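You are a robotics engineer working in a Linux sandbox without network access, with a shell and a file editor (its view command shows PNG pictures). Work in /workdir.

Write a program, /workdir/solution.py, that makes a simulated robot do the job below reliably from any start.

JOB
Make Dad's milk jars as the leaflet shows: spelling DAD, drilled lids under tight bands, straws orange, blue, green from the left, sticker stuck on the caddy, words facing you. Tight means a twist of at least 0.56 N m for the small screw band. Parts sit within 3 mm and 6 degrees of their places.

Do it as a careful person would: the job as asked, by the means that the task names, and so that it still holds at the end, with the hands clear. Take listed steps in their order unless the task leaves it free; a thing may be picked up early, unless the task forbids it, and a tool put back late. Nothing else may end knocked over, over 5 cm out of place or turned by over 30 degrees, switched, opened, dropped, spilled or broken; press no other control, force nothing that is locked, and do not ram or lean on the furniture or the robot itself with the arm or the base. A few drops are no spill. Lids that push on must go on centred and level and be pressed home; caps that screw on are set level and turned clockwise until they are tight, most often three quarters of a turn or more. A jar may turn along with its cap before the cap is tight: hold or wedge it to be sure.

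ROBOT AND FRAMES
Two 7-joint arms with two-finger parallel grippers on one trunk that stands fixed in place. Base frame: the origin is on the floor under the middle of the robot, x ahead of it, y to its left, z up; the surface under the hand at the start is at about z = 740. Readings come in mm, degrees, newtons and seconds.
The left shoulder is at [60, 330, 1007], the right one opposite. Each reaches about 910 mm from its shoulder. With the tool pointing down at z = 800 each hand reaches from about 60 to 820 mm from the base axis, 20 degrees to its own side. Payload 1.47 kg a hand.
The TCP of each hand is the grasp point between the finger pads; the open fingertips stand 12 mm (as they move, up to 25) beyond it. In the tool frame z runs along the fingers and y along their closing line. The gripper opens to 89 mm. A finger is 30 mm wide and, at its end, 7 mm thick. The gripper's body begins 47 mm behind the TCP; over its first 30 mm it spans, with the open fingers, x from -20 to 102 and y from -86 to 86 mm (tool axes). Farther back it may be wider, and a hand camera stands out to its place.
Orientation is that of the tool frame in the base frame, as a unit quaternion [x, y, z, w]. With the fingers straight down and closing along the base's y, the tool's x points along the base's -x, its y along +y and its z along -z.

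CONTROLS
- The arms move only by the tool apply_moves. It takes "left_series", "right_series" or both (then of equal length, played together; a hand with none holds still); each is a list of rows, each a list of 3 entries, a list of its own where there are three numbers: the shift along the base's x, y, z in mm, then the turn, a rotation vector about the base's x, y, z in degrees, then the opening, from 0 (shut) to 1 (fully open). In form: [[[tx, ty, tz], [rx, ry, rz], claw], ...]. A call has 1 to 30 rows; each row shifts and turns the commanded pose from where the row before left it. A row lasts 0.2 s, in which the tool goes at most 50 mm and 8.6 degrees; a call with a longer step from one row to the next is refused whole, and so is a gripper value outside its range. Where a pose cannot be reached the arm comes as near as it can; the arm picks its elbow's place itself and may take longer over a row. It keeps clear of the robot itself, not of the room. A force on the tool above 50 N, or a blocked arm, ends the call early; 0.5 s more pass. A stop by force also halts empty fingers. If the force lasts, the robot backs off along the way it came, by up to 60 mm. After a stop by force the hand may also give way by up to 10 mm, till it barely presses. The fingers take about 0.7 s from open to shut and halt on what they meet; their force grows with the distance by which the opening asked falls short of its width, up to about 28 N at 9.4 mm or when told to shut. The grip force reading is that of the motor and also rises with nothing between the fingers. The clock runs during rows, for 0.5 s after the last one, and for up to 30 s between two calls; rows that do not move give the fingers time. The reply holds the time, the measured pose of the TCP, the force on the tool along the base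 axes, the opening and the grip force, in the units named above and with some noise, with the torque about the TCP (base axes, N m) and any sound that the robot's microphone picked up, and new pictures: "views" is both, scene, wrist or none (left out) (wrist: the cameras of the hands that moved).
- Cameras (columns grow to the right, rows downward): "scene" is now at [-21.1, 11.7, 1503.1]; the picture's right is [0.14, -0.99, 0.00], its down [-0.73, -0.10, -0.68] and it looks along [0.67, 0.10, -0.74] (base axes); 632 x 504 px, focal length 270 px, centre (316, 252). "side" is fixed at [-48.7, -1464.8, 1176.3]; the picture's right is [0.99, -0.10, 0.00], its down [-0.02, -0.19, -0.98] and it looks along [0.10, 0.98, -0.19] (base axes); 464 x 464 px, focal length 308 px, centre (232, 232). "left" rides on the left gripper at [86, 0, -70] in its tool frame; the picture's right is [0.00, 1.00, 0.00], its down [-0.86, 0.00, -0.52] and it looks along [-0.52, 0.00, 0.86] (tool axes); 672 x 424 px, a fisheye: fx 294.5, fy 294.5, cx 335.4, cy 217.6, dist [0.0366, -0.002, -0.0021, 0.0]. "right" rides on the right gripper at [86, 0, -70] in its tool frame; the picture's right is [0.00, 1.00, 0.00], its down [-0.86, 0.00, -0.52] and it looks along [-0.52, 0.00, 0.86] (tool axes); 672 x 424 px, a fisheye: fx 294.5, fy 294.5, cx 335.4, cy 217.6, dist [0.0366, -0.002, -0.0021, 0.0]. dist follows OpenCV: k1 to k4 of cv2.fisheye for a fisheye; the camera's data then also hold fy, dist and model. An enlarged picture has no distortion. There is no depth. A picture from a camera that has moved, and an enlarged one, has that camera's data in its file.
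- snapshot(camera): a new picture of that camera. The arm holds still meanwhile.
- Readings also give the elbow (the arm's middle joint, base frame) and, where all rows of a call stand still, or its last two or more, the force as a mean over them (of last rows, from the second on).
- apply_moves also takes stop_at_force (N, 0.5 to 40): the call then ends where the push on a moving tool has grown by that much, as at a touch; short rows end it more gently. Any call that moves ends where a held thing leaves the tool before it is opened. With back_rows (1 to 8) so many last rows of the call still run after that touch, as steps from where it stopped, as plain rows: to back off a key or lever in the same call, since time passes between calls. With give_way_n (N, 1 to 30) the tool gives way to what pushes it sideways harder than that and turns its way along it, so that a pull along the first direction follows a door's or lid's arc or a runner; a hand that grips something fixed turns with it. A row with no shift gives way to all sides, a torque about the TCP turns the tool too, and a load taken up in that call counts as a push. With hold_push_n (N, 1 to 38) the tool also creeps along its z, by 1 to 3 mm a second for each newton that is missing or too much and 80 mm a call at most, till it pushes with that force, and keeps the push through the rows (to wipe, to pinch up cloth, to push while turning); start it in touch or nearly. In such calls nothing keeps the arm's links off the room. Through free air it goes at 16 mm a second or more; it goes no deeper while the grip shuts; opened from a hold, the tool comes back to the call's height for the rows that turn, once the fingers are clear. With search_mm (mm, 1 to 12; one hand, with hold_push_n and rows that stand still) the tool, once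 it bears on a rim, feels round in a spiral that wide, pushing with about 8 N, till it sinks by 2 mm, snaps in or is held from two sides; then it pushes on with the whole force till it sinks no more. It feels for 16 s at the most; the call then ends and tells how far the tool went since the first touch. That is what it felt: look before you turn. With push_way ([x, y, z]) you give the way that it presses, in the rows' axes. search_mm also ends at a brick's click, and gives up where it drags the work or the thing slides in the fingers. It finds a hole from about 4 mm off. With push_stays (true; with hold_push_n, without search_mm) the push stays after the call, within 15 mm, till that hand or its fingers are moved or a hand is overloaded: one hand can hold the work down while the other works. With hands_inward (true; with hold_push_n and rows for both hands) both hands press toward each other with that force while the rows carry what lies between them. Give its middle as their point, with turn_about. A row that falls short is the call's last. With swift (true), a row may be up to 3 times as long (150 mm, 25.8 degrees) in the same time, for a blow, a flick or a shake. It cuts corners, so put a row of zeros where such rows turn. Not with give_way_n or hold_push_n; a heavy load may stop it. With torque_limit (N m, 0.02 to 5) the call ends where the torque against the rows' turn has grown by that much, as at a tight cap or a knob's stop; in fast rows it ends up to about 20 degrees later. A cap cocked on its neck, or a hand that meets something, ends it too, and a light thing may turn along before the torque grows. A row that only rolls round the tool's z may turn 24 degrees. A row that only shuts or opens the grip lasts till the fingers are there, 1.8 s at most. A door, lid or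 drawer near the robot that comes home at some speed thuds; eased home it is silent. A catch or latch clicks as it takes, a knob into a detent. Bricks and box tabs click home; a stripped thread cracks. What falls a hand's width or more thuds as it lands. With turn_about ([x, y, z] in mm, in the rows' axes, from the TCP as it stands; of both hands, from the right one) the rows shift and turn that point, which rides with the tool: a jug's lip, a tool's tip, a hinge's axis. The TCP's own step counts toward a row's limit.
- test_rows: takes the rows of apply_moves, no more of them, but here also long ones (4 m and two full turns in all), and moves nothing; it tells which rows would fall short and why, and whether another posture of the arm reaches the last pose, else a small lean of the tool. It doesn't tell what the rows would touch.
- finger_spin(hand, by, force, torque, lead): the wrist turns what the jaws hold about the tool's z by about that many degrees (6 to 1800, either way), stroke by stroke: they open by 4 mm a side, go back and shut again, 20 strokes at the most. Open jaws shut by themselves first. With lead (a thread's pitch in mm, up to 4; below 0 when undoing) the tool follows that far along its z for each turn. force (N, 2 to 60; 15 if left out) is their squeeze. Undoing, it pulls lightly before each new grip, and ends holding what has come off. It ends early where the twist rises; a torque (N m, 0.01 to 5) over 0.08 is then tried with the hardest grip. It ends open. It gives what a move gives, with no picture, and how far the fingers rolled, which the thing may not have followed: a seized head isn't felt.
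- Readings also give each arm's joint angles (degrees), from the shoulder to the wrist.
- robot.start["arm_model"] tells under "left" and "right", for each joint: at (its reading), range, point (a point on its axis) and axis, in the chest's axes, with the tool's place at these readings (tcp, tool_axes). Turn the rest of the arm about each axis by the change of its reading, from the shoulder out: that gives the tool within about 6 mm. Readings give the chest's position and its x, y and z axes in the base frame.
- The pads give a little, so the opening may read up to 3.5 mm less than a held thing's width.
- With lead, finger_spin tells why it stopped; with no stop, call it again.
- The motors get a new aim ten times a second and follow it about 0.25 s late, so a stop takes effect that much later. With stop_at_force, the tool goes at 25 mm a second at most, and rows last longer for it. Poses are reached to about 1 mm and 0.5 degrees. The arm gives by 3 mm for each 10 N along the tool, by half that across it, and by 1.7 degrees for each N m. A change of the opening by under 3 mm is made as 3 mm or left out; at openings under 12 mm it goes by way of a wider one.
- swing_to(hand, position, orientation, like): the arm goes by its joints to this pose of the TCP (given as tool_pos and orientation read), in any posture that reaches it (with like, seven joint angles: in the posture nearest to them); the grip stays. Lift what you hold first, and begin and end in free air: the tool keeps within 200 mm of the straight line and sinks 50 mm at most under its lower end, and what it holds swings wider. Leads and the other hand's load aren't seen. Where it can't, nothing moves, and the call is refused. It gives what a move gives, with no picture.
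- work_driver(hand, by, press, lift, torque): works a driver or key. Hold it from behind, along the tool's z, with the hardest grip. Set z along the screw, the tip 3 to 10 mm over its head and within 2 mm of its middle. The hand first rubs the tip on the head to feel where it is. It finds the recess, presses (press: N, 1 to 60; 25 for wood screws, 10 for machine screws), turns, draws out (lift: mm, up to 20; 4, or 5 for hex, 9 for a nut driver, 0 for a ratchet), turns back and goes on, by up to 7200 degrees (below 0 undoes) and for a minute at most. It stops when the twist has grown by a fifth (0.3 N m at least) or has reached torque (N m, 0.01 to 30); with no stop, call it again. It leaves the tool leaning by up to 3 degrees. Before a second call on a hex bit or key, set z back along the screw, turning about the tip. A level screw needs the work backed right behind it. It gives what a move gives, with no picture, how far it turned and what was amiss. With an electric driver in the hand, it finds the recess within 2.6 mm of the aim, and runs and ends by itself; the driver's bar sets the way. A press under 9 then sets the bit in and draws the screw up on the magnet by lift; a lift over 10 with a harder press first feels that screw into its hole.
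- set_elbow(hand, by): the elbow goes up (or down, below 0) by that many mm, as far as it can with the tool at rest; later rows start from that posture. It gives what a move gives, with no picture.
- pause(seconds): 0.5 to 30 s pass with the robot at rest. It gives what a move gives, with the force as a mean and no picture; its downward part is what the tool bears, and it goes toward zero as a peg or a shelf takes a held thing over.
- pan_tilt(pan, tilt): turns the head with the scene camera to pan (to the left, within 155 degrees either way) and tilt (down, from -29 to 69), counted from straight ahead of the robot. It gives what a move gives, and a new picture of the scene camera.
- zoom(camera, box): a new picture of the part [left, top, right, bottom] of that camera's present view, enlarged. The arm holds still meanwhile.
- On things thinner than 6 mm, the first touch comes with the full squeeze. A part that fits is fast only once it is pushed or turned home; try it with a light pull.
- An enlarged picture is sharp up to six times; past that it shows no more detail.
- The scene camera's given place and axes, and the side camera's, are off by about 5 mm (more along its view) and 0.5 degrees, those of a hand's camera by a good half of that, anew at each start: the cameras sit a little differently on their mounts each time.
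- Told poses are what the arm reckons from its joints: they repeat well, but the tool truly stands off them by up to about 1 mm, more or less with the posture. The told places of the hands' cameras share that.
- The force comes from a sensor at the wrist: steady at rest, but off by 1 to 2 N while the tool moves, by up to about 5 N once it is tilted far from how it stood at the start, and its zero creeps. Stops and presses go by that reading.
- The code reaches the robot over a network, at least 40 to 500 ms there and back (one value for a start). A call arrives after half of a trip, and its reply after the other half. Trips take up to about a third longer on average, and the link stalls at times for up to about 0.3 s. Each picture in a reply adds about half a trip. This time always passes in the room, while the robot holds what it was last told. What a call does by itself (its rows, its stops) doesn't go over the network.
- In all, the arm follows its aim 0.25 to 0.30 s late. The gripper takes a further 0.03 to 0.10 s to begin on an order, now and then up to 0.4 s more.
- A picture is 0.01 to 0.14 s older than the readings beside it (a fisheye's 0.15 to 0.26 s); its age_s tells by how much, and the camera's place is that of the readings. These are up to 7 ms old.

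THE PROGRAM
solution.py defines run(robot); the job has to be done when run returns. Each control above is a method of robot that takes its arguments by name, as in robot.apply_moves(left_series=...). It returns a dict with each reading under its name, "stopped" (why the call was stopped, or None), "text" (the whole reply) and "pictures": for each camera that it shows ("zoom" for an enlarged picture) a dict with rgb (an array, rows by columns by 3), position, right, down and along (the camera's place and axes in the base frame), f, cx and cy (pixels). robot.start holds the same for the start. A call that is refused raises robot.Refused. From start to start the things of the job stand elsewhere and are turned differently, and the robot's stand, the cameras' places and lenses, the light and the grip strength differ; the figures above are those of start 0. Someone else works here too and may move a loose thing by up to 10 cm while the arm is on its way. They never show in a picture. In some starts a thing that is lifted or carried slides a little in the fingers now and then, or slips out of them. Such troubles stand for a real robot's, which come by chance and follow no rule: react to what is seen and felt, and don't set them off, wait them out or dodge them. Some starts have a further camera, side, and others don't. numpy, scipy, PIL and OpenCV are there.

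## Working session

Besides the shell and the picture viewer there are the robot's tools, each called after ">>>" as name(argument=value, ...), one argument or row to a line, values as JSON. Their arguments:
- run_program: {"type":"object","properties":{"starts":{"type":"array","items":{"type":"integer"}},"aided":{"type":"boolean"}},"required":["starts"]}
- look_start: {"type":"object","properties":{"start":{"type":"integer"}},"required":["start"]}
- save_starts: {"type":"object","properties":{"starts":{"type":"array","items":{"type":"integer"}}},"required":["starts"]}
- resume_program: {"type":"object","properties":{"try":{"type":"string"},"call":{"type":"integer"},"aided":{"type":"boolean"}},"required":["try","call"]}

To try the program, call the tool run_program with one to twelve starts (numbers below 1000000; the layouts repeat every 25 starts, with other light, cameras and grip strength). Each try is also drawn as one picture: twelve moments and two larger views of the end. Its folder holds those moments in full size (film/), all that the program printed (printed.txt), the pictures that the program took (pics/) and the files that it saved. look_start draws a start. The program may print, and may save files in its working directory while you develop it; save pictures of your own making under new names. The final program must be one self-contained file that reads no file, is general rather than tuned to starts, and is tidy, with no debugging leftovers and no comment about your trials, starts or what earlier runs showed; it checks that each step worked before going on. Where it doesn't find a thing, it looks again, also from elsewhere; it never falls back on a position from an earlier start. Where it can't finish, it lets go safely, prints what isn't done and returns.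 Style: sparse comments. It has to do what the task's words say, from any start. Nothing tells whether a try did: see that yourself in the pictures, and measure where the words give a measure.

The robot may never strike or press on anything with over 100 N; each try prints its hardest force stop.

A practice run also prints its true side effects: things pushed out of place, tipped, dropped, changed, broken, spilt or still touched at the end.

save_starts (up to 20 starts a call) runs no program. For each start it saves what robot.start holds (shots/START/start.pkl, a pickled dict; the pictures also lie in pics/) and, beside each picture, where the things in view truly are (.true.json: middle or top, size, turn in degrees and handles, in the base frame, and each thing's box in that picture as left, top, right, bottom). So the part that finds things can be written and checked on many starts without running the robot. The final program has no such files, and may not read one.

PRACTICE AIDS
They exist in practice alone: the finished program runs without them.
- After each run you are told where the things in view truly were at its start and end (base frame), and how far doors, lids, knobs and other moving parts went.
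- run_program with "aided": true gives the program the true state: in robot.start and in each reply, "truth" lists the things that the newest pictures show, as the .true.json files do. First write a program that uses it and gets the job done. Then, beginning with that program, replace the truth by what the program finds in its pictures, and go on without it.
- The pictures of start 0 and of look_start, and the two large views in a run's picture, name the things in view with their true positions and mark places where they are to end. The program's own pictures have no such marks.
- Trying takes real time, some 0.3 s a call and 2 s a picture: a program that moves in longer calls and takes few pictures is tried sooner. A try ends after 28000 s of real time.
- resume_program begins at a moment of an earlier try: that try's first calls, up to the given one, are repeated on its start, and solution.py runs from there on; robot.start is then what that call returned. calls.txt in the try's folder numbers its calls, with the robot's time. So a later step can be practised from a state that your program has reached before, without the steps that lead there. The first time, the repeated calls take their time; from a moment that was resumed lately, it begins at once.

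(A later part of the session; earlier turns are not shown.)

```bash
cd /workdir && cat src/20_see.py src/25_things.py
```

```text
# ---------------------------------------------------------------- matching outlines

# What an edge looks like: any step, darker inside, brighter inside, less yellow inside, or a bright line.
STEP, DARK, BRIGHT, PALE, LINE = range(5)


class Outline:
    """Edge points with their outward ways, the side from which each shows, and their look."""

    def __init__(self, points, along, out, side, look):
        self.points = np.array(points, float)
        self.along, self.out, self.side = (np.broadcast_to(v, self.points.shape) for v in (along, out, side))
        self.look = np.broadcast_to(look, len(self.points))

    def parts(self):
        return self.points, self.along, self.out, self.side, self.look

    def __add__(self, other):
        return Outline(*map(np.concatenate, zip(self.parts(), other.parts())))

    def placed(self, pos, rot=np.eye(3)):
        return Outline(self.points @ rot.T + pos, self.along @ rot.T, self.out @ rot.T, self.side @ rot.T, self.look)

    def seen_from(self, origin):
        shows = np.sum(self.side * (origin - self.points), axis=1) > 0
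        return Outline(*(part[shows] for part in self.parts()))


def path(corners, spacing, look, side=UP):
    """An outline along corners that run anticlockwise as seen from its side."""
    corners = np.array(corners, float)
    corners = np.pad(corners, ((0, 0), (0, 3 - corners.shape[1])))
    legs = np.diff(corners, axis=0)
    length = np.r_[0, np.cumsum(np.linalg.norm(legs, axis=1))]
    count = max(1, round(length[-1] / spacing))
    marks = (np.arange(count) + 0.5) * length[-1] / count
    leg = np.searchsorted(length, marks) - 1
    along = legs[leg] / np.diff(length)[leg, None]
    return Outline(corners[leg] + along * (marks - length[leg])[:, None], along, np.cross(along, side), side, look)


def circle(radius, z, look, half=None):
    """A level circle; of a silhouette only the "near" or the "far" half shows."""
    angle = np.linspace(0, 2 * np.pi, int(12 + 2.5 * radius), endpoint=False)
    out = np.c_[np.cos(angle), np.sin(angle), 0 * angle]
    return Outline(radius * out + z * UP, np.cross(UP, out), out, {None: UP, "near": out, "far": -out}[half], look)


def flanks(radius, low, high, toward, look):
    """The two sides of an upright cylinder, seen from a level offset."""
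    bearing = azimuth(toward)
    spread = np.degrees(np.arccos(min(1.0, radius / np.hypot(*toward[:2]))))
    heights = np.outer(np.linspace(low, high, 20), UP)
    left, right = (Outline(radius * way(a) + heights, UP, way(a), way(bearing), look)
                   for a in (bearing - spread, bearing + spread))
    return left + right


def ranked(hits):
    return sorted(hits, key=lambda hit: -hit[0])


def best(hits):
    return ranked(hits)[0]


def contrast(inside, on, outside, look):
    step = outside - inside
    if look == STEP:
        return np.sqrt(np.mean(step ** 2, axis=-1)) + np.abs(step[..., 0] - step[..., 2])
    if look in (DARK, BRIGHT):
        return step.mean(axis=-1) * (0.5 if look == DARK else -0.5)
    if look == PALE:
        return 2 * (step[..., 0] - step[..., 2])
    return 0.5 * (on - np.maximum(inside, outside)).mean(axis=-1)


def saturated(strength):
    strength = np.maximum(np.nan_to_num(strength), 0)
    return strength / (strength + 0.06)


def across(outline, spot):
    """Where the outline's points lie under a projection, and the outward ways there."""
    points = spot(outline.points)
    normal = (spot(outline.points + 0.1 * outline.along) - points) @ [[0, 1], [-1, 0]]
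    normal *= np.sign(np.sum(normal * (spot(outline.points + 0.1 * outline.out) - points), axis=1))[:, None]
    return points, normal / (np.linalg.norm(normal, axis=1, keepdims=True) + 1e-12)


def search(outline, view, pos, rot, reach, cell, turns=(0,), count=1, spacing=0):
    """Slides and turns an outline in its own plane; gives the best (score, pos, rot)."""
    cell = max(cell, view.pixel_size(pos))
    eye = rot.T @ (view.origin - pos)

    def spot(points):
        return (eye + (points - eye) * eye[2] / (eye[2] - points[:, 2:]))[:, :2] / cell

    shapes = [outline.placed(0, rz(turn)).seen_from(eye) for turn in turns]
    spots = [across(shape, spot) for shape in shapes]
    steps = int(np.ceil(np.asarray(reach) / cell))
    half = steps + int(max(np.abs(points).max() for points, _ in spots)) + 3
    grid = np.arange(-half, half + 0.6, 0.5) * cell - cell / 4
    plane = pos + grid[None, :, None] * rot[:, 0] + grid[:, None, None] * rot[:, 1]
    flat = cv2.resize(view.sample(view.project(plane)), None, fx=0.5, fy=0.5, interpolation=cv2.INTER_AREA)

    def moved(by):
        return cv2.warpAffine(flat, np.c_[np.eye(2), -by], flat.shape[1::-1], borderValue=(np.nan,) * 3)

    @functools.lru_cache(None)
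    def evidence(look, sector):
        normal, tangent = 1.5 * way(22.5 * sector)[:2], 1.5 * way(22.5 * sector + 90)[:2]
        strength = contrast(moved(-normal), flat, moved(normal), look)
        clutter = contrast(moved(-tangent), flat, moved(tangent), look)
        return saturated(strength - np.abs(clutter))

    scores = np.zeros((len(turns), 2 * steps + 1, 2 * steps + 1), np.float32)
    for score, shape, (points, normal) in zip(scores, shapes, spots):
        sectors = np.round(np.degrees(np.arctan2(normal[:, 1], normal[:, 0])) / 22.5).astype(int) % 16
        for (x, y), look, sector in zip(np.round(points).astype(int) + half, shape.look, sectors):
            score += evidence(look, sector)[y - steps:y + steps + 1, x - steps:x + steps + 1] / len(points)
    found = []
    for _ in range(count):
        turn, y, x = np.unravel_index(scores.argmax(), scores.shape)
        found.append((float(scores.max()), pos + rot[:, :2] @ [x - steps, y - steps] * cell, rot @ rz(turns[turn])))
        near = int(spacing / cell)
        scores[:, max(0, y - near):y + near, max(0, x - near):x + near] = 0
    return found


def edges(outline, view, width):
    """For each point, how many pixels outward its edge lies, and how clear it is."""
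    points, normal = across(outline, view.project)
    offsets = np.linspace(-2.5 * width, 2.5 * width, 31)
    pixels = points[:, None] + offsets[:, None] * normal[:, None]
    strength = np.zeros(pixels.shape[:2])
    for look in set(outline.look):
        these = outline.look == look
        span = max(1.5, width / 2, 0.8 / view.pixel_size(outline.points[0]) if look == LINE else 0)
        step = span * normal[these, None]
        strength[these] = contrast(*(view.sample(pixels[these] + k * step) for k in (-1, 0, 1)), look)
    shown = np.isfinite(strength).all(axis=1)
    strength = np.maximum(np.nan_to_num(strength), 0)
    weight = strength ** 3 * np.exp(-0.5 * (offsets / width) ** 2) + 1e-12
    offset = weight @ offsets / weight.sum(axis=1)
    peak = saturated(strength[:, 11:20].max(axis=1) - 0.5 * np.median(strength, axis=1))
    return points, normal, offset, shown * peak * np.exp(-0.5 * (offset / width) ** 2)


def fit(outline, views, pos, rot, slack, blur=1.0):
    """Draws an outline onto the edges in the views; slack is its freedom in its own axes (mm, degrees)."""
    def posed(change):
        change = change * slack
        return pos + rot @ change[:3], rot @ Rotation.from_rotvec(change[3:], degrees=True).as_matrix()

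    change, clear = np.zeros(6), []
    for share in np.repeat([1.0, 0.6, 0.35, 0.2], 4) if blur else [0.0]:
        normal_matrix, pull, clear = np.eye(6), -change, []
        for view in views:
            now, now_rot = posed(change)
            shape = outline.seen_from(now_rot.T @ (view.origin - now))
            width = max(1.6, share * blur / view.pixel_size(now))
            points, normal, offset, weight = edges(shape.placed(now, now_rot), view, width)
            nudged = [shape.placed(*posed(change + 1e-3 * axis)).points for axis in np.eye(6)]
            slope = np.sum((view.project(nudged) - points) * normal, axis=2) / 1e-3
            normal_matrix += (slope * weight ** 2) @ slope.T / 4
            pull += (slope * weight ** 2) @ offset / 4
            clear.append(weight.mean())
        change += np.linalg.solve(normal_matrix, pull)
    return (float(np.mean(clear)), *posed(change))


# ---------------------------------------------------------------- the things

class Kind:
    """A sort of thing: its outline from afar, its outline for a first close search, and its parts for the fit."""

    def __init__(self, name, radius, heights, rough, flat, parts, turns=(0,), tile=480):
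        self.name, self.radius, self.heights, self.turns, self.tile = name, radius, heights, turns, tile
        self.rough, self.flat, self.parts = rough, flat, parts
        self.outline = functools.reduce(Outline.__add__, parts)
        self.cell = max(0.6, radius / 45)

    def fit(self, view, pos, rot, slack, blur=1.0):
        """Like fit; the score is that of the part that shows worst."""
        _, pos, rot = fit(self.outline, [view], pos, rot, slack, blur)
        return min(fit(part, [view], pos, rot, 0, 0)[0] for part in self.parts), pos, rot

    def spot(self, view, guesses, rot, reach, tilt=0):
        """The best (score, pos, rot) within reach of the guesses."""
        turns = (0,) if len(self.turns) == 1 else np.arange(-8, 9, 2)
        hits = [hit for guess in guesses for hit in search(self.flat, view, guess, rot, reach, self.cell, turns, 3, 8)]
        slack = (3, 3, 2, tilt, tilt, 3 * (len(turns) > 1))
        return best(self.fit(view, pos, rot, slack, 2 * self.cell) for _, pos, rot in ranked(hits)[:4])

    def scan(self, view, middle):
        """Likely places within 240 mm of a point, seen from afar."""
        hits = []
        offsets = np.arange(-240, 240, self.tile) + self.tile / 2
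        for centre in (at(middle, self.heights[0]) + (x, y, 0) for x in offsets for y in offsets):
            hits += search(self.rough, view, centre, rz(azimuth(centre - view.origin)), self.tile / 2,
                           max(1.5, self.cell), self.turns, 5, 45)
        return hits


def box(x0, y0, x1, y1, spacing):
    return path([(x0, y0), (x1, y0), (x1, y1), (x0, y1), (x0, y0)], spacing, STEP)


def bubble(half_width, half_height, look):
    angle = np.linspace(0, 2 * np.pi, 121)
    ring = np.c_[np.cos(angle), np.sin(angle)]
    return path(np.sign(ring) * np.abs(ring) ** 0.4 * (half_width, half_height), 2.5, look)


def strokes(width, *lines):
    """Both edges of white strokes on black."""
    line = functools.reduce(Outline.__add__, (path(corners, 2, DARK) for corners in lines))
    left, right = (Outline(line.points - inward * width / 2, line.along, inward, UP, DARK)
                   for inward in (line.out, -line.out))
    return left + right


def facing(angle):
    """The frame of an upright sheet whose face looks toward a heading."""
    return np.c_[way(angle + 90), UP, way(angle)]


# The caddy's origin is on its top; its x points from the deck to the pockets.
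CADDY_TOP, POCKET_FLOOR, DECK, POCKET_ROW, POCKETS = 774.0, 752.0, -34.0, 26.0, (74.0, 0.0, -74.0)
CADDY_EDGES = functools.reduce(Outline.__add__, [box(-2.25, y - 28.25, 54.25, y + 28.25, 4) for y in POCKETS],
                               box(-66, -115, 66, 115, 6))
CADDY = Kind("caddy", 133, [CADDY_TOP], CADDY_EDGES, CADDY_EDGES, [CADDY_EDGES], range(0, 360, 3))

# The sticker's x runs along its words.
STICKER_EDGE = bubble(42.3, 18, DARK)
WORDS = strokes(1.6, [(-4.2, -2), (-4.2, 9)], [(1.7, -2), (1.7, 9)], [(-12.4, 5), (-16.4, -8.5)], [(13.7, -2), (13.7, 8)],
                [(5, -2), (5, 8)], [(-31.1, -2), (-31.1, 3)], [(-26.2, -2), (-26.2, 3)], [(-20.9, -2), (-20.9, 3)])
STICKER = Kind("sticker", 46, [786.5], STICKER_EDGE, STICKER_EDGE + WORDS, [bubble(40.6, 16.75, LINE), WORDS],
               range(-132, -23, 6))

# A jar's origin is on its milk, this high over its foot; its x looks out of its label.
MILK_HEIGHT, MOUTH, LABEL_PLACE = 59.0, 36.0, np.array([26.7, 0.0, -15.0])
MILK = circle(24.4, 0, STEP) + circle(24.4, 0, PALE, "far")
GLASS = circle(22.5, MOUTH, PALE, "far")
JAR = Kind("jar", 35, [floor + MILK_HEIGHT for floor in (TRAY, TABLE, CADDY_TOP)],
           circle(24, 0, PALE, "far") + GLASS + flanks(24.5, -47, 1, -700 * way(0), PALE) + circle(24, -52, PALE, "near"),
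           MILK, [MILK + GLASS], tile=120)
BORE = circle(19.15, MOUTH, DARK) + circle(19.15, MOUTH - 9.6, BRIGHT)
JAR_FROM_ABOVE = Kind("jar", 26, JAR.heights, None, BORE, [BORE])
LABELS = {"A": bubble(18.2, 17.4, DARK) + strokes(2.7, [(-8.7, -10.5), (-1.2, 8)], [(8.7, -10.5), (1.2, 8)]),
          "D": bubble(16.3, 17.4, DARK) + strokes(2.7, [(-5.5, -9), (-5.5, 9)], [
              (-2, -10.3), (2.5, -8.2), (5.5, -4.5), (6.6, 0), (5.7, 4.7), (2.6, 8.8), (-2, 10.8)])}

# Lids and bands have their origin on their top.
LID_DEPTH, BAND_DEPTH = 3.0, 14.0
RIM = circle(22.7, 0, STEP, "far") + circle(22.7, -2.6, STEP, "near")
HOLE = circle(4.9, -1.3, STEP, "near") + circle(4.9, -2.8, STEP, "far")
LID = Kind("lid", 24, [761.0, TRAY + LID_DEPTH, TABLE + LID_DEPTH, CADDY_TOP + LID_DEPTH],
           circle(22.7, -1, PALE) + RIM + HOLE + HOLE, RIM + HOLE, [RIM, HOLE])
INNER, OUTER = circle(19.45, 0, STEP), circle(24.05, 0, STEP)
BAND = Kind("band", 26, [TRAY + BAND_DEPTH, TABLE + BAND_DEPTH, CADDY_TOP + BAND_DEPTH],
            circle(24.05, 0, PALE) + INNER, INNER + OUTER, [INNER, OUTER])
SHUT_TOP = Kind("lid under its band", 26, [], None, OUTER + HOLE + HOLE, [OUTER + INNER, HOLE.placed(-UP)])

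# A straw's colour is known by how red, green and blue swing along its stripes.
STRAW_LENGTH, STRIPE = 150.0, 18.75
STRAW_COLOURS = {"orange": (0.06, 0.39, 0.92), "blue": (0.84, 0.51, 0.18), "green": (0.72, 0.33, 0.61)}


def search_straw(view, top, length, colour, reach, cell):
    """The best (score, top) for an upright straw of this colour that shows over this length."""
    steps = np.arange(-reach, reach, cell)
    depths = np.arange(2, length, 2.5)
    hits = []
    for x in steps[::2]:
        tops = top + np.c_[np.full_like(steps, x), steps, 0 * steps]
        tones = view.sample(view.project(tops[:, None] - depths[:, None] * UP))
        swing = np.exp(2j * np.pi * depths / STRIPE) @ (tones - tones.mean(axis=1, keepdims=True)) / len(depths)
        matched = np.abs(swing @ STRAW_COLOURS[colour])
        scores = np.nan_to_num(matched - 3 * np.sqrt(np.abs(np.sum(np.abs(swing) ** 2, axis=1) - matched ** 2)))
        hits.append((float(scores.max()), tops[scores.argmax()]))
    return best(hits)


def straw_axis(views, point, low, high):
    """From two views of a straw's sides between two heights over a point: a score, its place there, its direction."""
    scores, normals = [], []
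    for view in views:
        frame = facing(azimuth(view.origin - point))
        middle = point + UP * (low + high) / 2
        sides = flanks(3.5, (low - high) / 2, (high - low) / 2, view.origin - point, STEP).placed(0, frame.T)
        _, pos, frame = search(sides, view, middle, frame, 12, 0.5, np.arange(-12, 12.1, 1))[0]
        score, pos, frame = fit(sides, [view], pos, frame, (2, 0, 0, 0, 0, 2))
        scores.append(score)
        normals.append(unit(np.cross(pos - view.origin, frame[:, 1])))
    axis = unit(np.cross(*normals))
    place = np.linalg.solve([*normals, UP], [*(n @ view.origin for n, view in zip(normals, views)), point[2]])
    return min(scores), place, axis * np.sign(axis[2])


def read_label(view, milk):
    """The best (score, letter, frame of the jar) for the label of the jar that stands here."""
    hits = []
    for letter, label in LABELS.items():
        tries = [search(label, view, milk + rz(angle) @ LABEL_PLACE, facing(angle), 6, 0.6)[0]
                 for angle in azimuth(view.origin - milk) + np.arange(-57, 58, 3)]
        for _, pos, frame in ranked(tries)[:4]:
            score, _, frame = fit(label, [view], pos, frame, (2, 2, 2, 0, 3, 0))
            hits.append((score, letter, frame @ facing(0).T))
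    return best(hits)


def fingers(gap):
    """The fingers' silhouette for their own camera, about the middle of the tips."""
    def edge(start, end, out):
        return Outline(np.linspace(start, end, 14), np.subtract(end, start) / 10, out, (1, 0, -1), DARK)

    halves = []
    for s in (1, -1):
        y = s * gap / 2
        halves.append(edge((14.3, y + 3 * s, -0.65), (14.3, y + 6.3 * s, -0.65), UP)
                      + edge((15, y + 7.4 * s, -3), (15, y + 7.4 * s, -12), (0, s, 0))
                      + edge((7.5, y + 14.1 * s, -19), (7.5, y + 14.1 * s, -30), (0, s, 0))
                      + edge((10, y, -1.4), (-10, y, -1.4), (0, -s, 0))
                      + edge((-14.5, y, -5), (-14.5, y, -30), (0, -s, 0)))
    return halves[0] + halves[1]


def find_fingers(view, pos, rot, gap):
    """How far from their told place the fingers seem to be, with a score."""
    tips = pos + tip_length(gap) * rot[:, 2]
    ray = unit(tips - view.origin)
    frame = np.c_[rot[:, 1], np.cross(ray, rot[:, 1]), ray]
    shape = fingers(gap).placed(0, frame.T @ rot)
    _, found, _ = best(search(shape, view, tips + depth * ray, frame, 12, 0.4)[0] for depth in range(-9, 10, 2))
    score, found, _ = fit(shape, [view], found, frame, (5, 5, 5, 0, 0, 0))
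    return score, found - tips
```

```bash
cd /workdir && cat src/30_job.py
```

```text
# ---------------------------------------------------------------- the job

HOME = np.array([428.0, -5.0, CADDY_TOP])
WORD = dict(zip(POCKETS, "DAD"))
STRAWS = dict(zip(POCKETS, ("orange", "blue", "green")))
JAR_TOP = POCKET_FLOOR + MILK_HEIGHT + MOUTH
LID_TOP = JAR_TOP + 2
TIGHT = 0.56
SURE = 0.42
TRIES = 5
OVERHEAD = 78.0
SIDEWAYS_POSTURE = [25.0, 47.0, -15.0, 151.0, 5.0, -82.0, 105.0]


class Held:
    """Grips a thing; keeps where it sits in the tool's frame, and where the camera sees it there."""

    def __init__(self, arm, kind, pos, width):
        self.arm, self.kind, self.width = arm, kind, width
        self.offset, self.frame = arm.rot.T @ (pos - arm.pos) * (1, 0, 1), arm.rot.T
        self.unloaded = arm.read("contact_force")[2]
        arm.grip(0)
        self.feel()
        score, seen, _ = kind.spot(arm.look(pos, kind.radius + 15), [self.pos], np.eye(3), 10)
        if score < 0.7 * SURE or apart(seen, self.pos) > 4:
            raise Trouble(f"the {kind.name} is not between the fingers")
        self.seen = arm.rot.T @ (seen - arm.pos)

    @property
    def pos(self):
        return self.arm.pos + self.arm.rot @ self.offset

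    def feel(self):
        if abs(self.arm.gap - self.width) > 3:
            raise Trouble(f"the {self.kind.name} is not in the hand")

    def look(self):
        """Follows any slide in the fingers."""
        self.feel()
        arm, kind = self.arm, self.kind
        pos, rot = arm.pos + arm.rot @ self.seen, arm.rot @ self.frame
        view = arm.look(pos, kind.radius + 15)
        score, now, now_rot = kind.fit(view, pos, rot, (2, 2, 0, 0, 0, 0), 1.5)
        if score < SURE or np.linalg.norm(now - pos) > 1.5:
            guesses = [pos + depth * arm.rot[:, 2] for depth in (-3, 0, 3, 6, 10, 14)]
            score, now, now_rot = best([(score + 0.03, now, now_rot), kind.spot(view, guesses, rot, 12, tilt=3)])
        if score < 0.7 * SURE:
            raise Trouble(f"the {kind.name} has slid in the fingers")
        slide = arm.rot.T @ (now - pos) * (1, 0, 1)
        if np.linalg.norm(slide) > kind.radius / 25:
            self.offset, self.seen, self.frame = self.offset + slide, self.seen + slide, arm.rot.T @ now_rot

    def level(self, heading):
        return turning(down(heading) @ self.frame[:, 2], UP) @ down(heading)

    def carry(self, pos, heading):
        """Carries a heavy thing, level, and stops if it bumps or slips onto something."""
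        for _ in range(4):
            rot = self.level(heading)
            stopped = self.arm.move(pos - rot @ self.offset, rot, step=20, stop_at_force=2)
            if self.arm.read("contact_force")[2] > self.unloaded - 1:
                raise Trouble(f"the {self.kind.name} has slipped")
            self.look()
            if not stopped:
                return
        raise Trouble(f"the {self.kind.name} catches on something")

    def bring(self, pos, heading, within=0.4):
        """Brings the thing, level, exactly to a place."""
        rot = self.level(heading)
        self.arm.settle(pos - rot @ self.offset, rot, within, step=20)

    def lower(self, z, force, step=5.0):
        """Lowers the thing toward a height till it bears; gives the height that it came to."""
        self.arm.touch(self.arm.pos[2] + z - self.pos[2], force, step)
        self.feel()
        return self.pos[2]


class Job:
    def __init__(self, robot):
        self.link = Link(robot)
        self.left, self.right = Arm(self.link, "left"), Arm(self.link, "right")
        self.head = Head(self.link)
        self.caddy_pos, self.caddy_rot = HOME, np.eye(3)
        self.leads = {}
        self.filled = []
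        self.steadied = False
        self.tries = 0
        self.faults = []

    def steps(self):
        yield "checking the hands' cameras", self.calibrate
        yield "turning the caddy to the front", self.place_caddy
        yield "the sticker", self.stick_sticker
        for number in range(len(POCKETS)):
            yield f"jar {number + 1}", self.place_jar
        for number, y in enumerate(POCKETS):
            yield f"lid {number + 1}", functools.partial(self.place_lid, y)
        for number, y in enumerate(POCKETS):
            yield f"band {number + 1}", functools.partial(self.place_band, y)
            yield f"tightening band {number + 1}", functools.partial(self.tighten, y)
        for y in POCKETS[::-1]:
            yield f"the {STRAWS[y]} straw", functools.partial(self.place_straw, y)
        yield "the last look", self.inspect

    def attempt(self, name, step):
        for self.tries in range(TRIES):
            try:
                step()
                return True
            except Trouble as trouble:
                print(f"{name}: {trouble}")
                self.let_go()
        return False

    def let_go(self):
        """Sets down what is held and clears the hands."""
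        self.steadied = False
        self.leads.clear()
        for arm in (self.right, self.left):
            with contextlib.suppress(Trouble):
                if arm.holding:
                    arm.touch(TABLE + 15, 3)
                    arm.grip(arm.gap + 16)
            with contextlib.suppress(Trouble):
                arm.shift(15 * UP, rows=3)
                arm.rise(935)
            with contextlib.suppress(Trouble):
                arm.park()

    # ------------------------------------------------------------ finding things

    def on_caddy(self, x, y, z):
        return at(self.caddy_pos + self.caddy_rot @ (x, y, 0), z)

    def over_caddy(self, pos, margin=0):
        return bool(np.all(np.abs(self.caddy_rot.T @ (pos - self.caddy_pos))[:2] < np.add((66, 115), margin)))

    def overview(self, arm=None):
        """Pictures of the whole top, by the head or else by a hand."""
        for y in (330, 0, -330):
            middle = np.array([590.0, y, 780.0])
            if arm is None:
                yield self.head.look(middle, 260), middle
            elif y * arm.sign >= 0:
                arm.swing(np.array([470.0, y, 1050.0]), down(0))
                yield arm.look(), middle

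    def survey(self, kind, arm=None):
        """Likely places for things of a kind, the likeliest first."""
        hits = []
        for hit in ranked(hit for view, middle in self.overview(arm) for hit in kind.scan(view, middle)):
            if hit[0] > SURE and all(apart(hit[1], other[1]) > 50 for other in hits):
                hits.append(hit)
        return hits

    def see(self, arm, kind, guesses, reach, rot=np.eye(3), tilt=0):
        view = arm.look(guesses[0], kind.radius + reach + 5)
        score, pos, rot = kind.spot(view, guesses, rot, reach, tilt)
        if score < SURE * (0.6 if kind is CADDY else 1):
            raise Trouble(f"the {kind.name} is not where it was")
        return pos, rot

    def look_down(self, arm, kind, guess, heading, z, reach=12):
        """Measures a thing from straight above, where its height doesn't matter."""
        for _ in range(2):
            arm.move(arm.within_reach(at(guess - OVERHEAD * way(heading), z)), down(heading))
            before, (guess, _) = guess, self.see(arm, kind, [guess], reach)
            if apart(before, guess) < 6:
                break
        return guess

    def find(self, arm, kind, examine):
        """Follows leads till one bears examining; when they run out, looks for new ones, at last from elsewhere."""
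        for eye in ("old leads", None, None, arm):
            if eye != "old leads":
                arm.park()
                hits = [hit for hit in self.survey(kind, eye) if not self.placed(kind, hit[1])]
                sure = [hit for hit in hits[:3] if hit[0] > 0.8 * hits[0][0]]
                self.leads[kind] = sorted(sure, key=lambda hit: hit[1][0] + abs(hit[1][1])) + hits[len(sure):4]
            while self.leads.get(kind):
                _, pos, rot = self.leads[kind].pop(0)
                if np.linalg.norm(arm.within_reach(at(pos, 780)) - at(pos, 780)) < 40:
                    with contextlib.suppress(Trouble):
                        return examine(pos, rot)
        raise Trouble(f"no {kind.name} was found")

    def placed(self, kind, pos):
        """Whether a lead, taken from afar at the height of the trays, points at the filled caddy."""
        return kind is not CADDY and any(apart(pos, self.on_caddy(POCKET_ROW + 35, y, 0)) < 60 for y in self.filled)

    def measure_caddy(self, arm, heading, reach=10):
        arm.move(arm.within_reach(at(self.on_caddy(DECK, 0, 0) + 30 * way(heading), 915)), down(heading))
        self.caddy_pos, self.caddy_rot = self.see(arm, CADDY, [self.caddy_pos], reach, self.caddy_rot)

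    def survey_caddy(self):
        """Finds the caddy anew, roughly."""
        self.left.park()
        self.right.park()
        hits = self.survey(CADDY) or self.survey(CADDY, self.left) or self.survey(CADDY, self.right)
        if not hits:
            raise Trouble("the caddy was not found")
        _, self.caddy_pos, self.caddy_rot = hits[0]

    def visit_caddy(self, arm):
        """Brings an empty hand over the caddy and measures it, wherever it has gone."""
        if self.tries:
            self.survey_caddy()
        heading = yaw(self.caddy_rot) + 90
        arm.swing(arm.within_reach(self.on_caddy(DECK, 0, 960)), down(heading))
        arm.grip(FULL_GAP)
        self.measure_caddy(arm, heading, 30)

    # ------------------------------------------------------------ the steps

    def calibrate(self):
        """The fingertips tell how each camera sits on its hand."""
        for arm in (self.left, self.right):
            place = np.array([390.0, (400.0 + 25 * self.tries) * arm.sign, 830.0])
            arm.swing(at(place, 950), down(90 * arm.sign))
            arm.move(place, gap=60)
            arm.shift(rows=2)
            score, error = find_fingers(arm.look(arm.pos + 5 * arm.rot[:, 2], 55), arm.pos, arm.rot, arm.gap)
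            if score < SURE:
                raise Trouble(f"the {arm.name} camera doesn't show the fingers")
            arm.lens_error -= arm.rot.T @ error
            arm.rise(950)

    def place_caddy(self):
        self.survey_caddy()
        goal = HOME + DECK * way(0)
        arm = self.left if self.on_caddy(DECK, 0, 0)[1] > 0 else self.right
        side = arm.easier_side(self.caddy_pos, yaw(self.caddy_rot), goal, 0)
        arm.swing(arm.within_reach(self.on_caddy(DECK, 0, 950)), down(yaw(self.caddy_rot) + side))
        arm.grip(84)
        self.measure_caddy(arm, yaw(self.caddy_rot) + side, 35)
        arm.settle(self.on_caddy(DECK, 0, 820), down(yaw(self.caddy_rot) + side), 1.5)
        self.see(arm, CADDY, [self.caddy_pos], 3, self.caddy_rot)
        if arm.touch(CADDY_TOP + 4, 6) or abs(arm.grip(0) - 64) > 3:
            arm.grip(84)
            raise Trouble("the fingers missed the caddy's deck")
        arm.rise(CADDY_TOP + 24, step=10)
        arm.move([goal[0], arm.pos[1], arm.pos[2]], step=30)
        arm.move(at(goal, arm.pos[2]), down(side), step=30)
        arm.touch(CADDY_TOP - 4, 5)
        arm.grip(84)
        arm.rise(860)
        self.caddy_pos, self.caddy_rot = HOME, np.eye(3)
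        self.measure_caddy(arm, side, 20)
        if apart(self.caddy_pos, HOME) > 12 or abs(yaw(self.caddy_rot)) > 2.5:
            raise Trouble("the caddy stands askew")
        arm.park()

    def stick_sticker(self):
        if self.tries:
            self.visit_caddy(self.left)
            self.left.park()
        self.peel_sticker()
        self.lay_sticker()
        self.press_sticker()

    def peel_sticker(self):
        """The right hand pinches the sticker's free edge; the left holds its tray down."""
        left, right = self.left, self.right

        def examine(pos, rot):
            right.swing(at(pos - 60 * way(0), 940), down(-90))
            right.move(at(pos, 880), gap=FULL_GAP)
            return self.see(right, STICKER, [pos], 35, rot)

        pos, rot = self.find(right, STICKER, examine)
        ahead, aside = rot[:, 1], -rot[:, 0]
        sideways = leaning(azimuth(ahead), 68, -90)
        right.move(at(pos - 70 * way(0), 990), gap=24)
        right.swing(at(pos - 90 * ahead, 925), sideways, SIDEWAYS_POSTURE)
        right.move(pos - 80 * ahead + 5 * aside + 55 * UP)
        pos, rot = self.see(right, STICKER, [pos], 8, rot)

        slanted = leaning(azimuth(ahead) - 65, 35, 0)
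        on_tray = at(pos + 6 * ahead + 71 * aside, TRAY + 8.6) - tip_length(0) * slanted[:, 2]
        left.swing(np.array([450.0, pos[1] + 330, 950.0]), down(-65))
        left.move(on_tray + 80 * UP, slanted, gap=0)
        left.settle(on_tray + 10 * UP, slanted, 1.5)
        if not left.touch(on_tray[2] - 10, 4, 3) or left.pos[2] > on_tray[2] + 4:
            raise Trouble("the left hand missed the tray")
        left.press(18, 0.35, push_stays=True)

        pos, rot = self.see(right, STICKER, [pos], 8, rot)
        ahead, aside = rot[:, 1], -rot[:, 0]
        sideways = leaning(azimuth(ahead), 68, -90)
        pinch = at(pos - 8.7 * ahead + 4.5 * aside, 787.5) - tip_length(0) * sideways[:, 2]
        right.settle(pinch - 20 * ahead, sideways)
        if right.move(pinch, step=4, stop_at_force=5) and np.linalg.norm(right.pos - pinch) > 3:
            right.move(pinch - 30 * ahead)
            raise Trouble("the fingers met the sticker's block")
        self.sticker = right.rot.T @ (pos - right.pos), right.rot.T @ rot
        right.grip(0)
        right.shift(14 * UP, rows=7)
        right.shift(26 * UP, rows=5)
        left.let_up()
        left.rise(860)
        left.move([450.0, max(200.0, left.pos[1]), 950.0], down(-30))

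    def lay_sticker(self):
        """The far edge goes down first; the left fingers keep the sticker from following the right ones out."""
        left, right = self.left, self.right
        offset, frame = self.sticker
        sideways = leaning(yaw(self.caddy_rot), 68, -90)
        right.move(self.on_caddy(DECK, 0, 830) - sideways @ offset, sideways, step=25)
        right.move(self.on_caddy(DECK, 0, 795) - sideways @ offset, step=25)
        left.move(self.on_caddy(0, 0, 900), down(yaw(self.caddy_rot)), gap=FULL_GAP)
        self.caddy_pos, self.caddy_rot = self.see(left, CADDY, [self.caddy_pos], 12, self.caddy_rot)
        for clearance in (4, 4, 1.5, 1.5, 1.5):
            pos, rot = self.see(left, STICKER, [right.pos + right.rot @ offset], 10, right.rot @ frame, tilt=4)
            offset, frame = right.rot.T @ (pos - right.pos), right.rot.T @ rot
            turn = turning(rot[:, 0], -self.caddy_rot[:, 1])
            far_edge, goal = pos + 18 * rot[:, 1], self.on_caddy(DECK + 18, 0, CADDY_TOP + 0.5)
            if apart(far_edge, goal) < 0.6 and angle_between(rot[:, 0], -self.caddy_rot[:, 1]) < 0.7 and clearance < 2:
                break
            right.settle(goal + clearance * UP + turn @ (right.pos - far_edge), turn @ right.rot, 0.4)
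        right.settle(at(right.pos, right.pos[2] + goal[2] - (right.pos + right.rot @ (offset + 18 * frame[:, 1]))[2]),
                     right.rot, 0.4)

        near_edge = right.pos + right.rot @ (offset - 17.7 * frame[:, 1])
        near_edge += self.caddy_rot[:, 1] * (self.caddy_rot[:, 1] @ (right.pos - near_edge))
        # With its tail, the near edge bears as if it ran a little aslant.
        behind = leaning(yaw(self.caddy_rot) + 176.5, 32, 180)
        stop = near_edge + (9 - tip_length(39)) * behind[:, 2] - 15 * behind[:, 0]
        left.move(stop - 50 * behind[:, 2] - 4 * behind[:, 0], behind, gap=39)
        left.settle(stop - 22 * behind[:, 2] - 4 * behind[:, 0], behind)
        left.move(stop - 4 * behind[:, 0], step=4, stop_at_force=3)
        left.move(stop + 1.5 * behind[:, 0], step=0.5, stop_at_force=1)

        right.opening = 6
        right.shift(3 * UP, rows=2)
        right.shift(rows=3)
        right.shift(-15 * right.rot[:, 2], rows=15)
        right.shift(-6 * self.caddy_rot[:, 0], rows=3)
        left.shift(-6 * behind[:, 0], rows=2)
        left.shift(-20 * behind[:, 2], rows=2)
        left.move(self.on_caddy(30, 60, 930), down(0))
        right.move(right.pos + (0, 0, 30))
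        right.move(self.on_caddy(10, -130, 925))
        right.park()

    def press_sticker(self):
        left = self.left
        heading = yaw(self.caddy_rot)
        left.move(self.on_caddy(DECK, 0, 820), down(heading), gap=0)
        for y in (0, 28, -28):
            left.move(self.on_caddy(DECK, y, 806))
            left.touch(790, 3, 3)
            left.press(25, 0.25)
            left.let_up()
        left.move(self.on_caddy(0, 0, 900), gap=FULL_GAP)
        self.caddy_pos, self.caddy_rot = self.see(left, CADDY, [self.caddy_pos], 12, self.caddy_rot)
        place = self.on_caddy(DECK, 0, CADDY_TOP + 0.5)
        pos, rot = self.see(left, STICKER, [place], 15, self.caddy_rot @ rz(-90))
        if apart(pos, place) > 3 or angle_between(rot[:, 1], self.caddy_rot[:, 0]) > 6:
            self.faults.append(f"the sticker is stuck {apart(pos, place):.0f} mm off its place")

    def examine_jar(self, pos, _):
        """Goes round a jar till its label shows; gives its place, its frame and its pocket."""
        arm = self.left
        if arm.pos[2] > 950 or apart(arm.pos, pos) > 150:
            arm.rise(900)
            arm.swing(arm.within_reach(at(pos - 40 * way(0), 960)), down(arm.bearing(pos) + 150))
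        for turn in (160, 70, -20, -110, 115, 25, -65, -155):
            heading = arm.bearing(pos) + turn
            arm.move(arm.within_reach(at(pos + 15 * way(heading), 885)), down(heading), gap=FULL_GAP)
            view = arm.look(pos, 85)
            score, pos, _ = JAR.spot(view, [at(pos, z) for z in JAR.heights], np.eye(3), 50)
            if score < SURE or any(apart(pos, self.on_caddy(POCKET_ROW, y, 0)) < 30 for y in self.filled):
                break
            score, letter, rot = read_label(view, pos)
            free = [y for y in POCKETS[::-1] if WORD[y] == letter and y not in self.filled]
            if score > SURE and free:
                return pos, rot, free[0]
        raise Trouble("no jar with a label that is wanted")

    def place_jar(self):
        arm = self.left
        if self.tries:
            self.visit_caddy(arm)
        pos, rot, y = self.find(arm, JAR, self.examine_jar)
        front = yaw(self.caddy_rot) + 180
        side = arm.easier_side(pos, yaw(rot), self.on_caddy(POCKET_ROW, y, 0), front)
        pos = self.look_down(arm, JAR_FROM_ABOVE, pos, yaw(rot) + side, 885)
        pos[2] = min(JAR.heights, key=lambda z: abs(z - pos[2]))
        arm.settle(at(pos, 875), down(yaw(rot) + side), gap=72)
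        self.see(arm, JAR, [pos], 4)
        if arm.touch(pos[2] + 11, 5):
            raise Trouble("the fingers met the jar")
        jar = Held(arm, JAR, pos, 54.3)

        low, hover = max(pos[2], TRAY + MILK_HEIGHT + 8) + 10, CADDY_TOP + MILK_HEIGHT + 8
        if self.over_caddy(pos, 40):
            jar.bring(at(pos, max(low, hover)), yaw(rot) + side, 2)
        else:
            beside = self.on_caddy(DECK, 190, low)
            jar.bring(at(pos, low), yaw(rot) + side, 2)
            jar.carry([min(pos[0], 440.0), pos[1], low], yaw(rot) + side)
            jar.carry(beside, front + side)
            jar.carry(at(beside, hover), front + side)
        jar.carry(self.on_caddy(DECK, y, hover), front + side)
        self.caddy_pos, self.caddy_rot = self.see(arm, CADDY, [self.caddy_pos], 12, self.caddy_rot)
        front = yaw(self.caddy_rot) + 180
        jar.carry(self.on_caddy(POCKET_ROW, y, hover), front + side)
        jar.bring(self.on_caddy(POCKET_ROW, y, hover - 3), front + side)
        seat = POCKET_FLOOR + MILK_HEIGHT
        if jar.lower(seat - 8, 4) > seat + 8:
            arm.shift(rows=5, hold_push_n=6, search_mm=4)
            if jar.lower(seat - 8, 4) > seat + 8:
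                arm.rise(arm.pos[2] + 8)
                jar.carry(self.on_caddy(DECK, y, hover), front + side)
                raise Trouble("the jar didn't go into its pocket")
        arm.grip(70)
        arm.rise(890)
        self.filled.append(y)
        if len(self.filled) == len(POCKETS):
            arm.park()

    def fetch(self, kind, width, reach_down, hint=None):
        """Takes a lid or a band with the fingertips this far under its top, and brings it beside the jars."""
        arm = self.right
        heading = (90, 90, 135, -135, 160)[self.tries]

        def examine(pos, _):
            if arm.pos[2] > 950:
                arm.swing(arm.within_reach(at(pos - 50 * way(0), 930)), down(heading))
            arm.move(arm.within_reach(at(pos - 35 * way(heading), 885)), down(heading), gap=FULL_GAP)
            pos, _ = self.see(arm, kind, [at(pos, z) for z in kind.heights], 40)
            return self.look_down(arm, kind, pos, heading, 880 if self.over_caddy(pos, 100) else 835)

        pos = self.find(arm, kind, examine)
        pos[2] = min(kind.heights, key=lambda z: abs(z - pos[2]))
        held = self.take(kind, pos, heading, width, reach_down)
        arm.rise(arm.pos[2] + 20, step=10)
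        arm.rise(822)
        if not self.over_caddy(pos, 100):
            arm.move(self.on_caddy(POCKET_ROW, -200, arm.pos[2]), down(90), step=30)
        arm.rise(897)
        return held

    def take(self, kind, pos, heading, width, reach_down):
        arm = self.right
        grip = pos + (tip_length(width) - reach_down) * UP
        arm.settle(grip + 25 * UP, down(heading), 0.5, gap=width + 14)
        if arm.touch(grip[2], 3, 4):
            if arm.pos[2] > grip[2] + 1.5:
                raise Trouble(f"the fingers met something beside the {kind.name}")
            arm.shift(3 * UP)
        return Held(arm, kind, pos, width)

    def place_lid(self, y):
        arm = self.right
        if self.tries:
            self.visit_caddy(arm)
        lid = self.fetch(LID, 46.8, 5)
        milk = self.look_down(arm, JAR_FROM_ABOVE, self.on_caddy(POCKET_ROW, y, POCKET_FLOOR + MILK_HEIGHT), 90, 897)
        for _ in range(3):
            lid.look()
            lid.bring(at(milk, LID_TOP + 8), 90, 0.3)
            lid.lower(LID_TOP - 5, 2, 2)
            arm.grip(62)
            arm.rise(890)
            pos = self.look_down(arm, LID, at(milk, LID_TOP), 90, 897, 20)
            if apart(pos, milk) < 1.5:
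                return
            lid = self.take(LID, at(pos, LID_TOP), 90, 46.8, 4)
            arm.rise(arm.pos[2] + 10, step=5)
        raise Trouble("the lid doesn't sit on the middle of its jar")

    def steady_caddy(self):
        """The left hand leans on the caddy's corner, so that it doesn't turn with a band."""
        if self.steadied:
            return
        arm = self.left
        self.right.park()
        self.visit_caddy(arm)
        slanted = leaning(yaw(self.caddy_rot) - 85, 55, 90)
        corner = self.on_caddy(-48, 101, CADDY_TOP + 6) - tip_length(0) * slanted[:, 2]
        arm.move(corner + (0, 150, 130), down(5), gap=0)
        arm.move(corner + (0, 100, 80), slanted)
        arm.settle(corner + 12 * UP, slanted, 1)
        if not arm.touch(corner[2] - 12, 2, 3):
            raise Trouble("the left hand missed the caddy")
        arm.press(15, 0.25, push_stays=True)
        self.steadied = True

    def place_band(self, y):
        arm = self.right
        self.steady_caddy()
        band = self.fetch(BAND, 51.2, 10.7)
        lid = self.look_down(arm, LID, self.on_caddy(POCKET_ROW, y, LID_TOP), 90, 897)
        on_rim = LID_TOP + BAND_DEPTH
        for miss in range(8):
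            band.look()
            band.bring(at(lid, on_rim + 4) + 0.7 * (miss > 0) * way(100 * miss), 90, 0.25)
            if band.lower(on_rim - 13, 3, 2) < on_rim - 5:
                return
            arm.rise(arm.pos[2] + 6)
        raise Trouble("the band doesn't go over the lid")

    def tighten(self, y):
        arm = self.right
        if self.tries:
            self.steady_caddy()
            arm.swing(self.on_caddy(POCKET_ROW, y, 930), down(90))
            top = self.look_down(arm, BAND, self.on_caddy(POCKET_ROW, y, LID_TOP + 4), 90, 897)
            self.take(BAND, top, 90, 51.2, 10.7)
        self.link.call("finger_spin", hand="right", by=720, force=20, torque=0.8, lead=4)
        slack = arm.read("torque")[2]
        arm.grip(0)
        for _ in range(25):
            arm.shift(turn=-1.5)
            if arm.read("torque")[2] - slack > TIGHT + 0.06:
                break
        else:
            arm.grip(66)
            raise Trouble("the band isn't tight")
        # The jar has turned as far as its pocket lets it: back to the middle of its play.
        arm.move(None, rz(6.5) @ arm.rot)
        arm.grip(66)
        arm.rise(900)

    def take_straw(self, colour):
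        """Draws a straw from its holder; gives its lower end in the tool's frame and its hole."""
        arm = self.left
        slanted = leaning(-45, 15, 180)
        to_tips = tip_length(7) * slanted[:, 2]
        for eye in (None, None, arm):
            arm.park()
            score, top = best(search_straw(view, at(middle, 900), 115, colour, 240, 2.0)
                              for view, middle in self.overview(eye))
            if score > 0.18:
                break
        else:
            raise Trouble(f"no {colour} straw was found")
        arm.swing(at(top - 140 * way(0), 990), down(135))
        views = []
        for offset in (25 * way(135) + 55 * way(225), 10 * way(135)):
            arm.move(top + offset + 16 * UP - to_tips, slanted, gap=FULL_GAP)
            views.append(arm.look(top - 50 * UP, 85))
            score, top = search_straw(views[-1], top, 115, colour, 45, 1.0)
            if score < 0.18:
                raise Trouble(f"the {colour} straw is not where it was")
        score, grip, axis = straw_axis(views, top - 20 * UP, -85, 10)
        if score < SURE or apart(grip, top) > 15:
            raise Trouble(f"the {colour} straw doesn't show clearly")
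        arm.settle(grip + 32 * UP - to_tips, slanted, 1, gap=30)
        if arm.move(grip - to_tips, step=5, stop_at_force=3) or abs(arm.grip(0) - 6.8) > 2:
            arm.grip(30)
            raise Trouble(f"the fingers missed the {colour} straw")
        foot = arm.rot.T @ (grip - (STRAW_LENGTH - 20) * axis - arm.pos)
        arm.move(arm.pos + 45 * axis, step=10)
        return foot

    def place_straw(self, y):
        arm = self.left
        if self.steadied:
            self.let_go()
        if self.tries:
            self.visit_caddy(arm)
        foot = self.take_straw(STRAWS[y])
        arm.move(arm.pos + (-90, 0, 60), step=25)
        slanted = leaning(-80, 15, 180)
        hole = self.on_caddy(POCKET_ROW, y, LID_TOP)
        arm.move(self.on_caddy(POCKET_ROW, 200, LID_TOP + 25) - slanted @ foot, slanted, step=30)
        arm.settle(hole + 22 * UP - slanted @ foot, slanted, step=30)
        for _ in range(8):
            if not arm.holding:
                raise Trouble("the straw is not in the hand")
            hole, place, axis = self.sight_straw(hole)
            if apart(hole, place) > 0.5 or angle_between(axis, UP) > 1:
                turn = turning(axis, UP)
                arm.settle(hole + turn @ (arm.pos - place), turn @ arm.rot, 0.35)
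                continue
            above = arm.pos
            if not (arm.touch(above[2] - 14, 1.5) or arm.touch(above[2] - 32, 1.5, 1.5)):
                break
            arm.settle(above, arm.rot)
        else:
            raise Trouble("the straw doesn't go into the hole")
        if not arm.touch(above[2] - 104, 1.5):
            arm.touch(above[2] - 122, 1.5, 1.5)
        arm.grip(30)
        arm.rise(arm.pos[2] + 45)
        top = at(hole, POCKET_FLOOR + 5 + STRAW_LENGTH)
        if search_straw(arm.look(top - 30 * UP, 55), top, 55, STRAWS[y], 4, 0.5)[0] < 0.15:
            self.faults.append(f"the {STRAWS[y]} straw doesn't stand upright in its jar")

    def sight_straw(self, hole):
        """The hole, where the straw points at its height and the straw's direction, as the hand and the head see them."""
        views = [self.left.look(hole + 30 * UP, 60), self.head.look(hole + 45 * UP, 85)]
        for view in views:
            score, seen, _ = SHUT_TOP.spot(view, [hole + UP], np.eye(3), 25)
            if score < 0.7 * SURE:
                raise Trouble("the lid's hole doesn't show")
            _, seen, _ = fit(HOLE, [view], seen - UP, np.eye(3), (0.5, 0.5, 0, 0, 0, 0), 0.5)
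            if view is views[0]:
                hole = seen
            view.origin += hole - seen
        score, place, axis = straw_axis(views, hole, 28, 95)
        if score < SURE:
            raise Trouble("the straw doesn't show in the hand")
        return hole, place, axis

    def inspect(self):
        self.left.park()
        self.right.park()


def run(robot):
    job = Job(robot)
    steps = list(job.steps())
    while steps and job.attempt(*steps[0]):
        steps.pop(0)
    for undone in job.faults + [name for name, _ in steps]:
        print("Not done:", undone)
```

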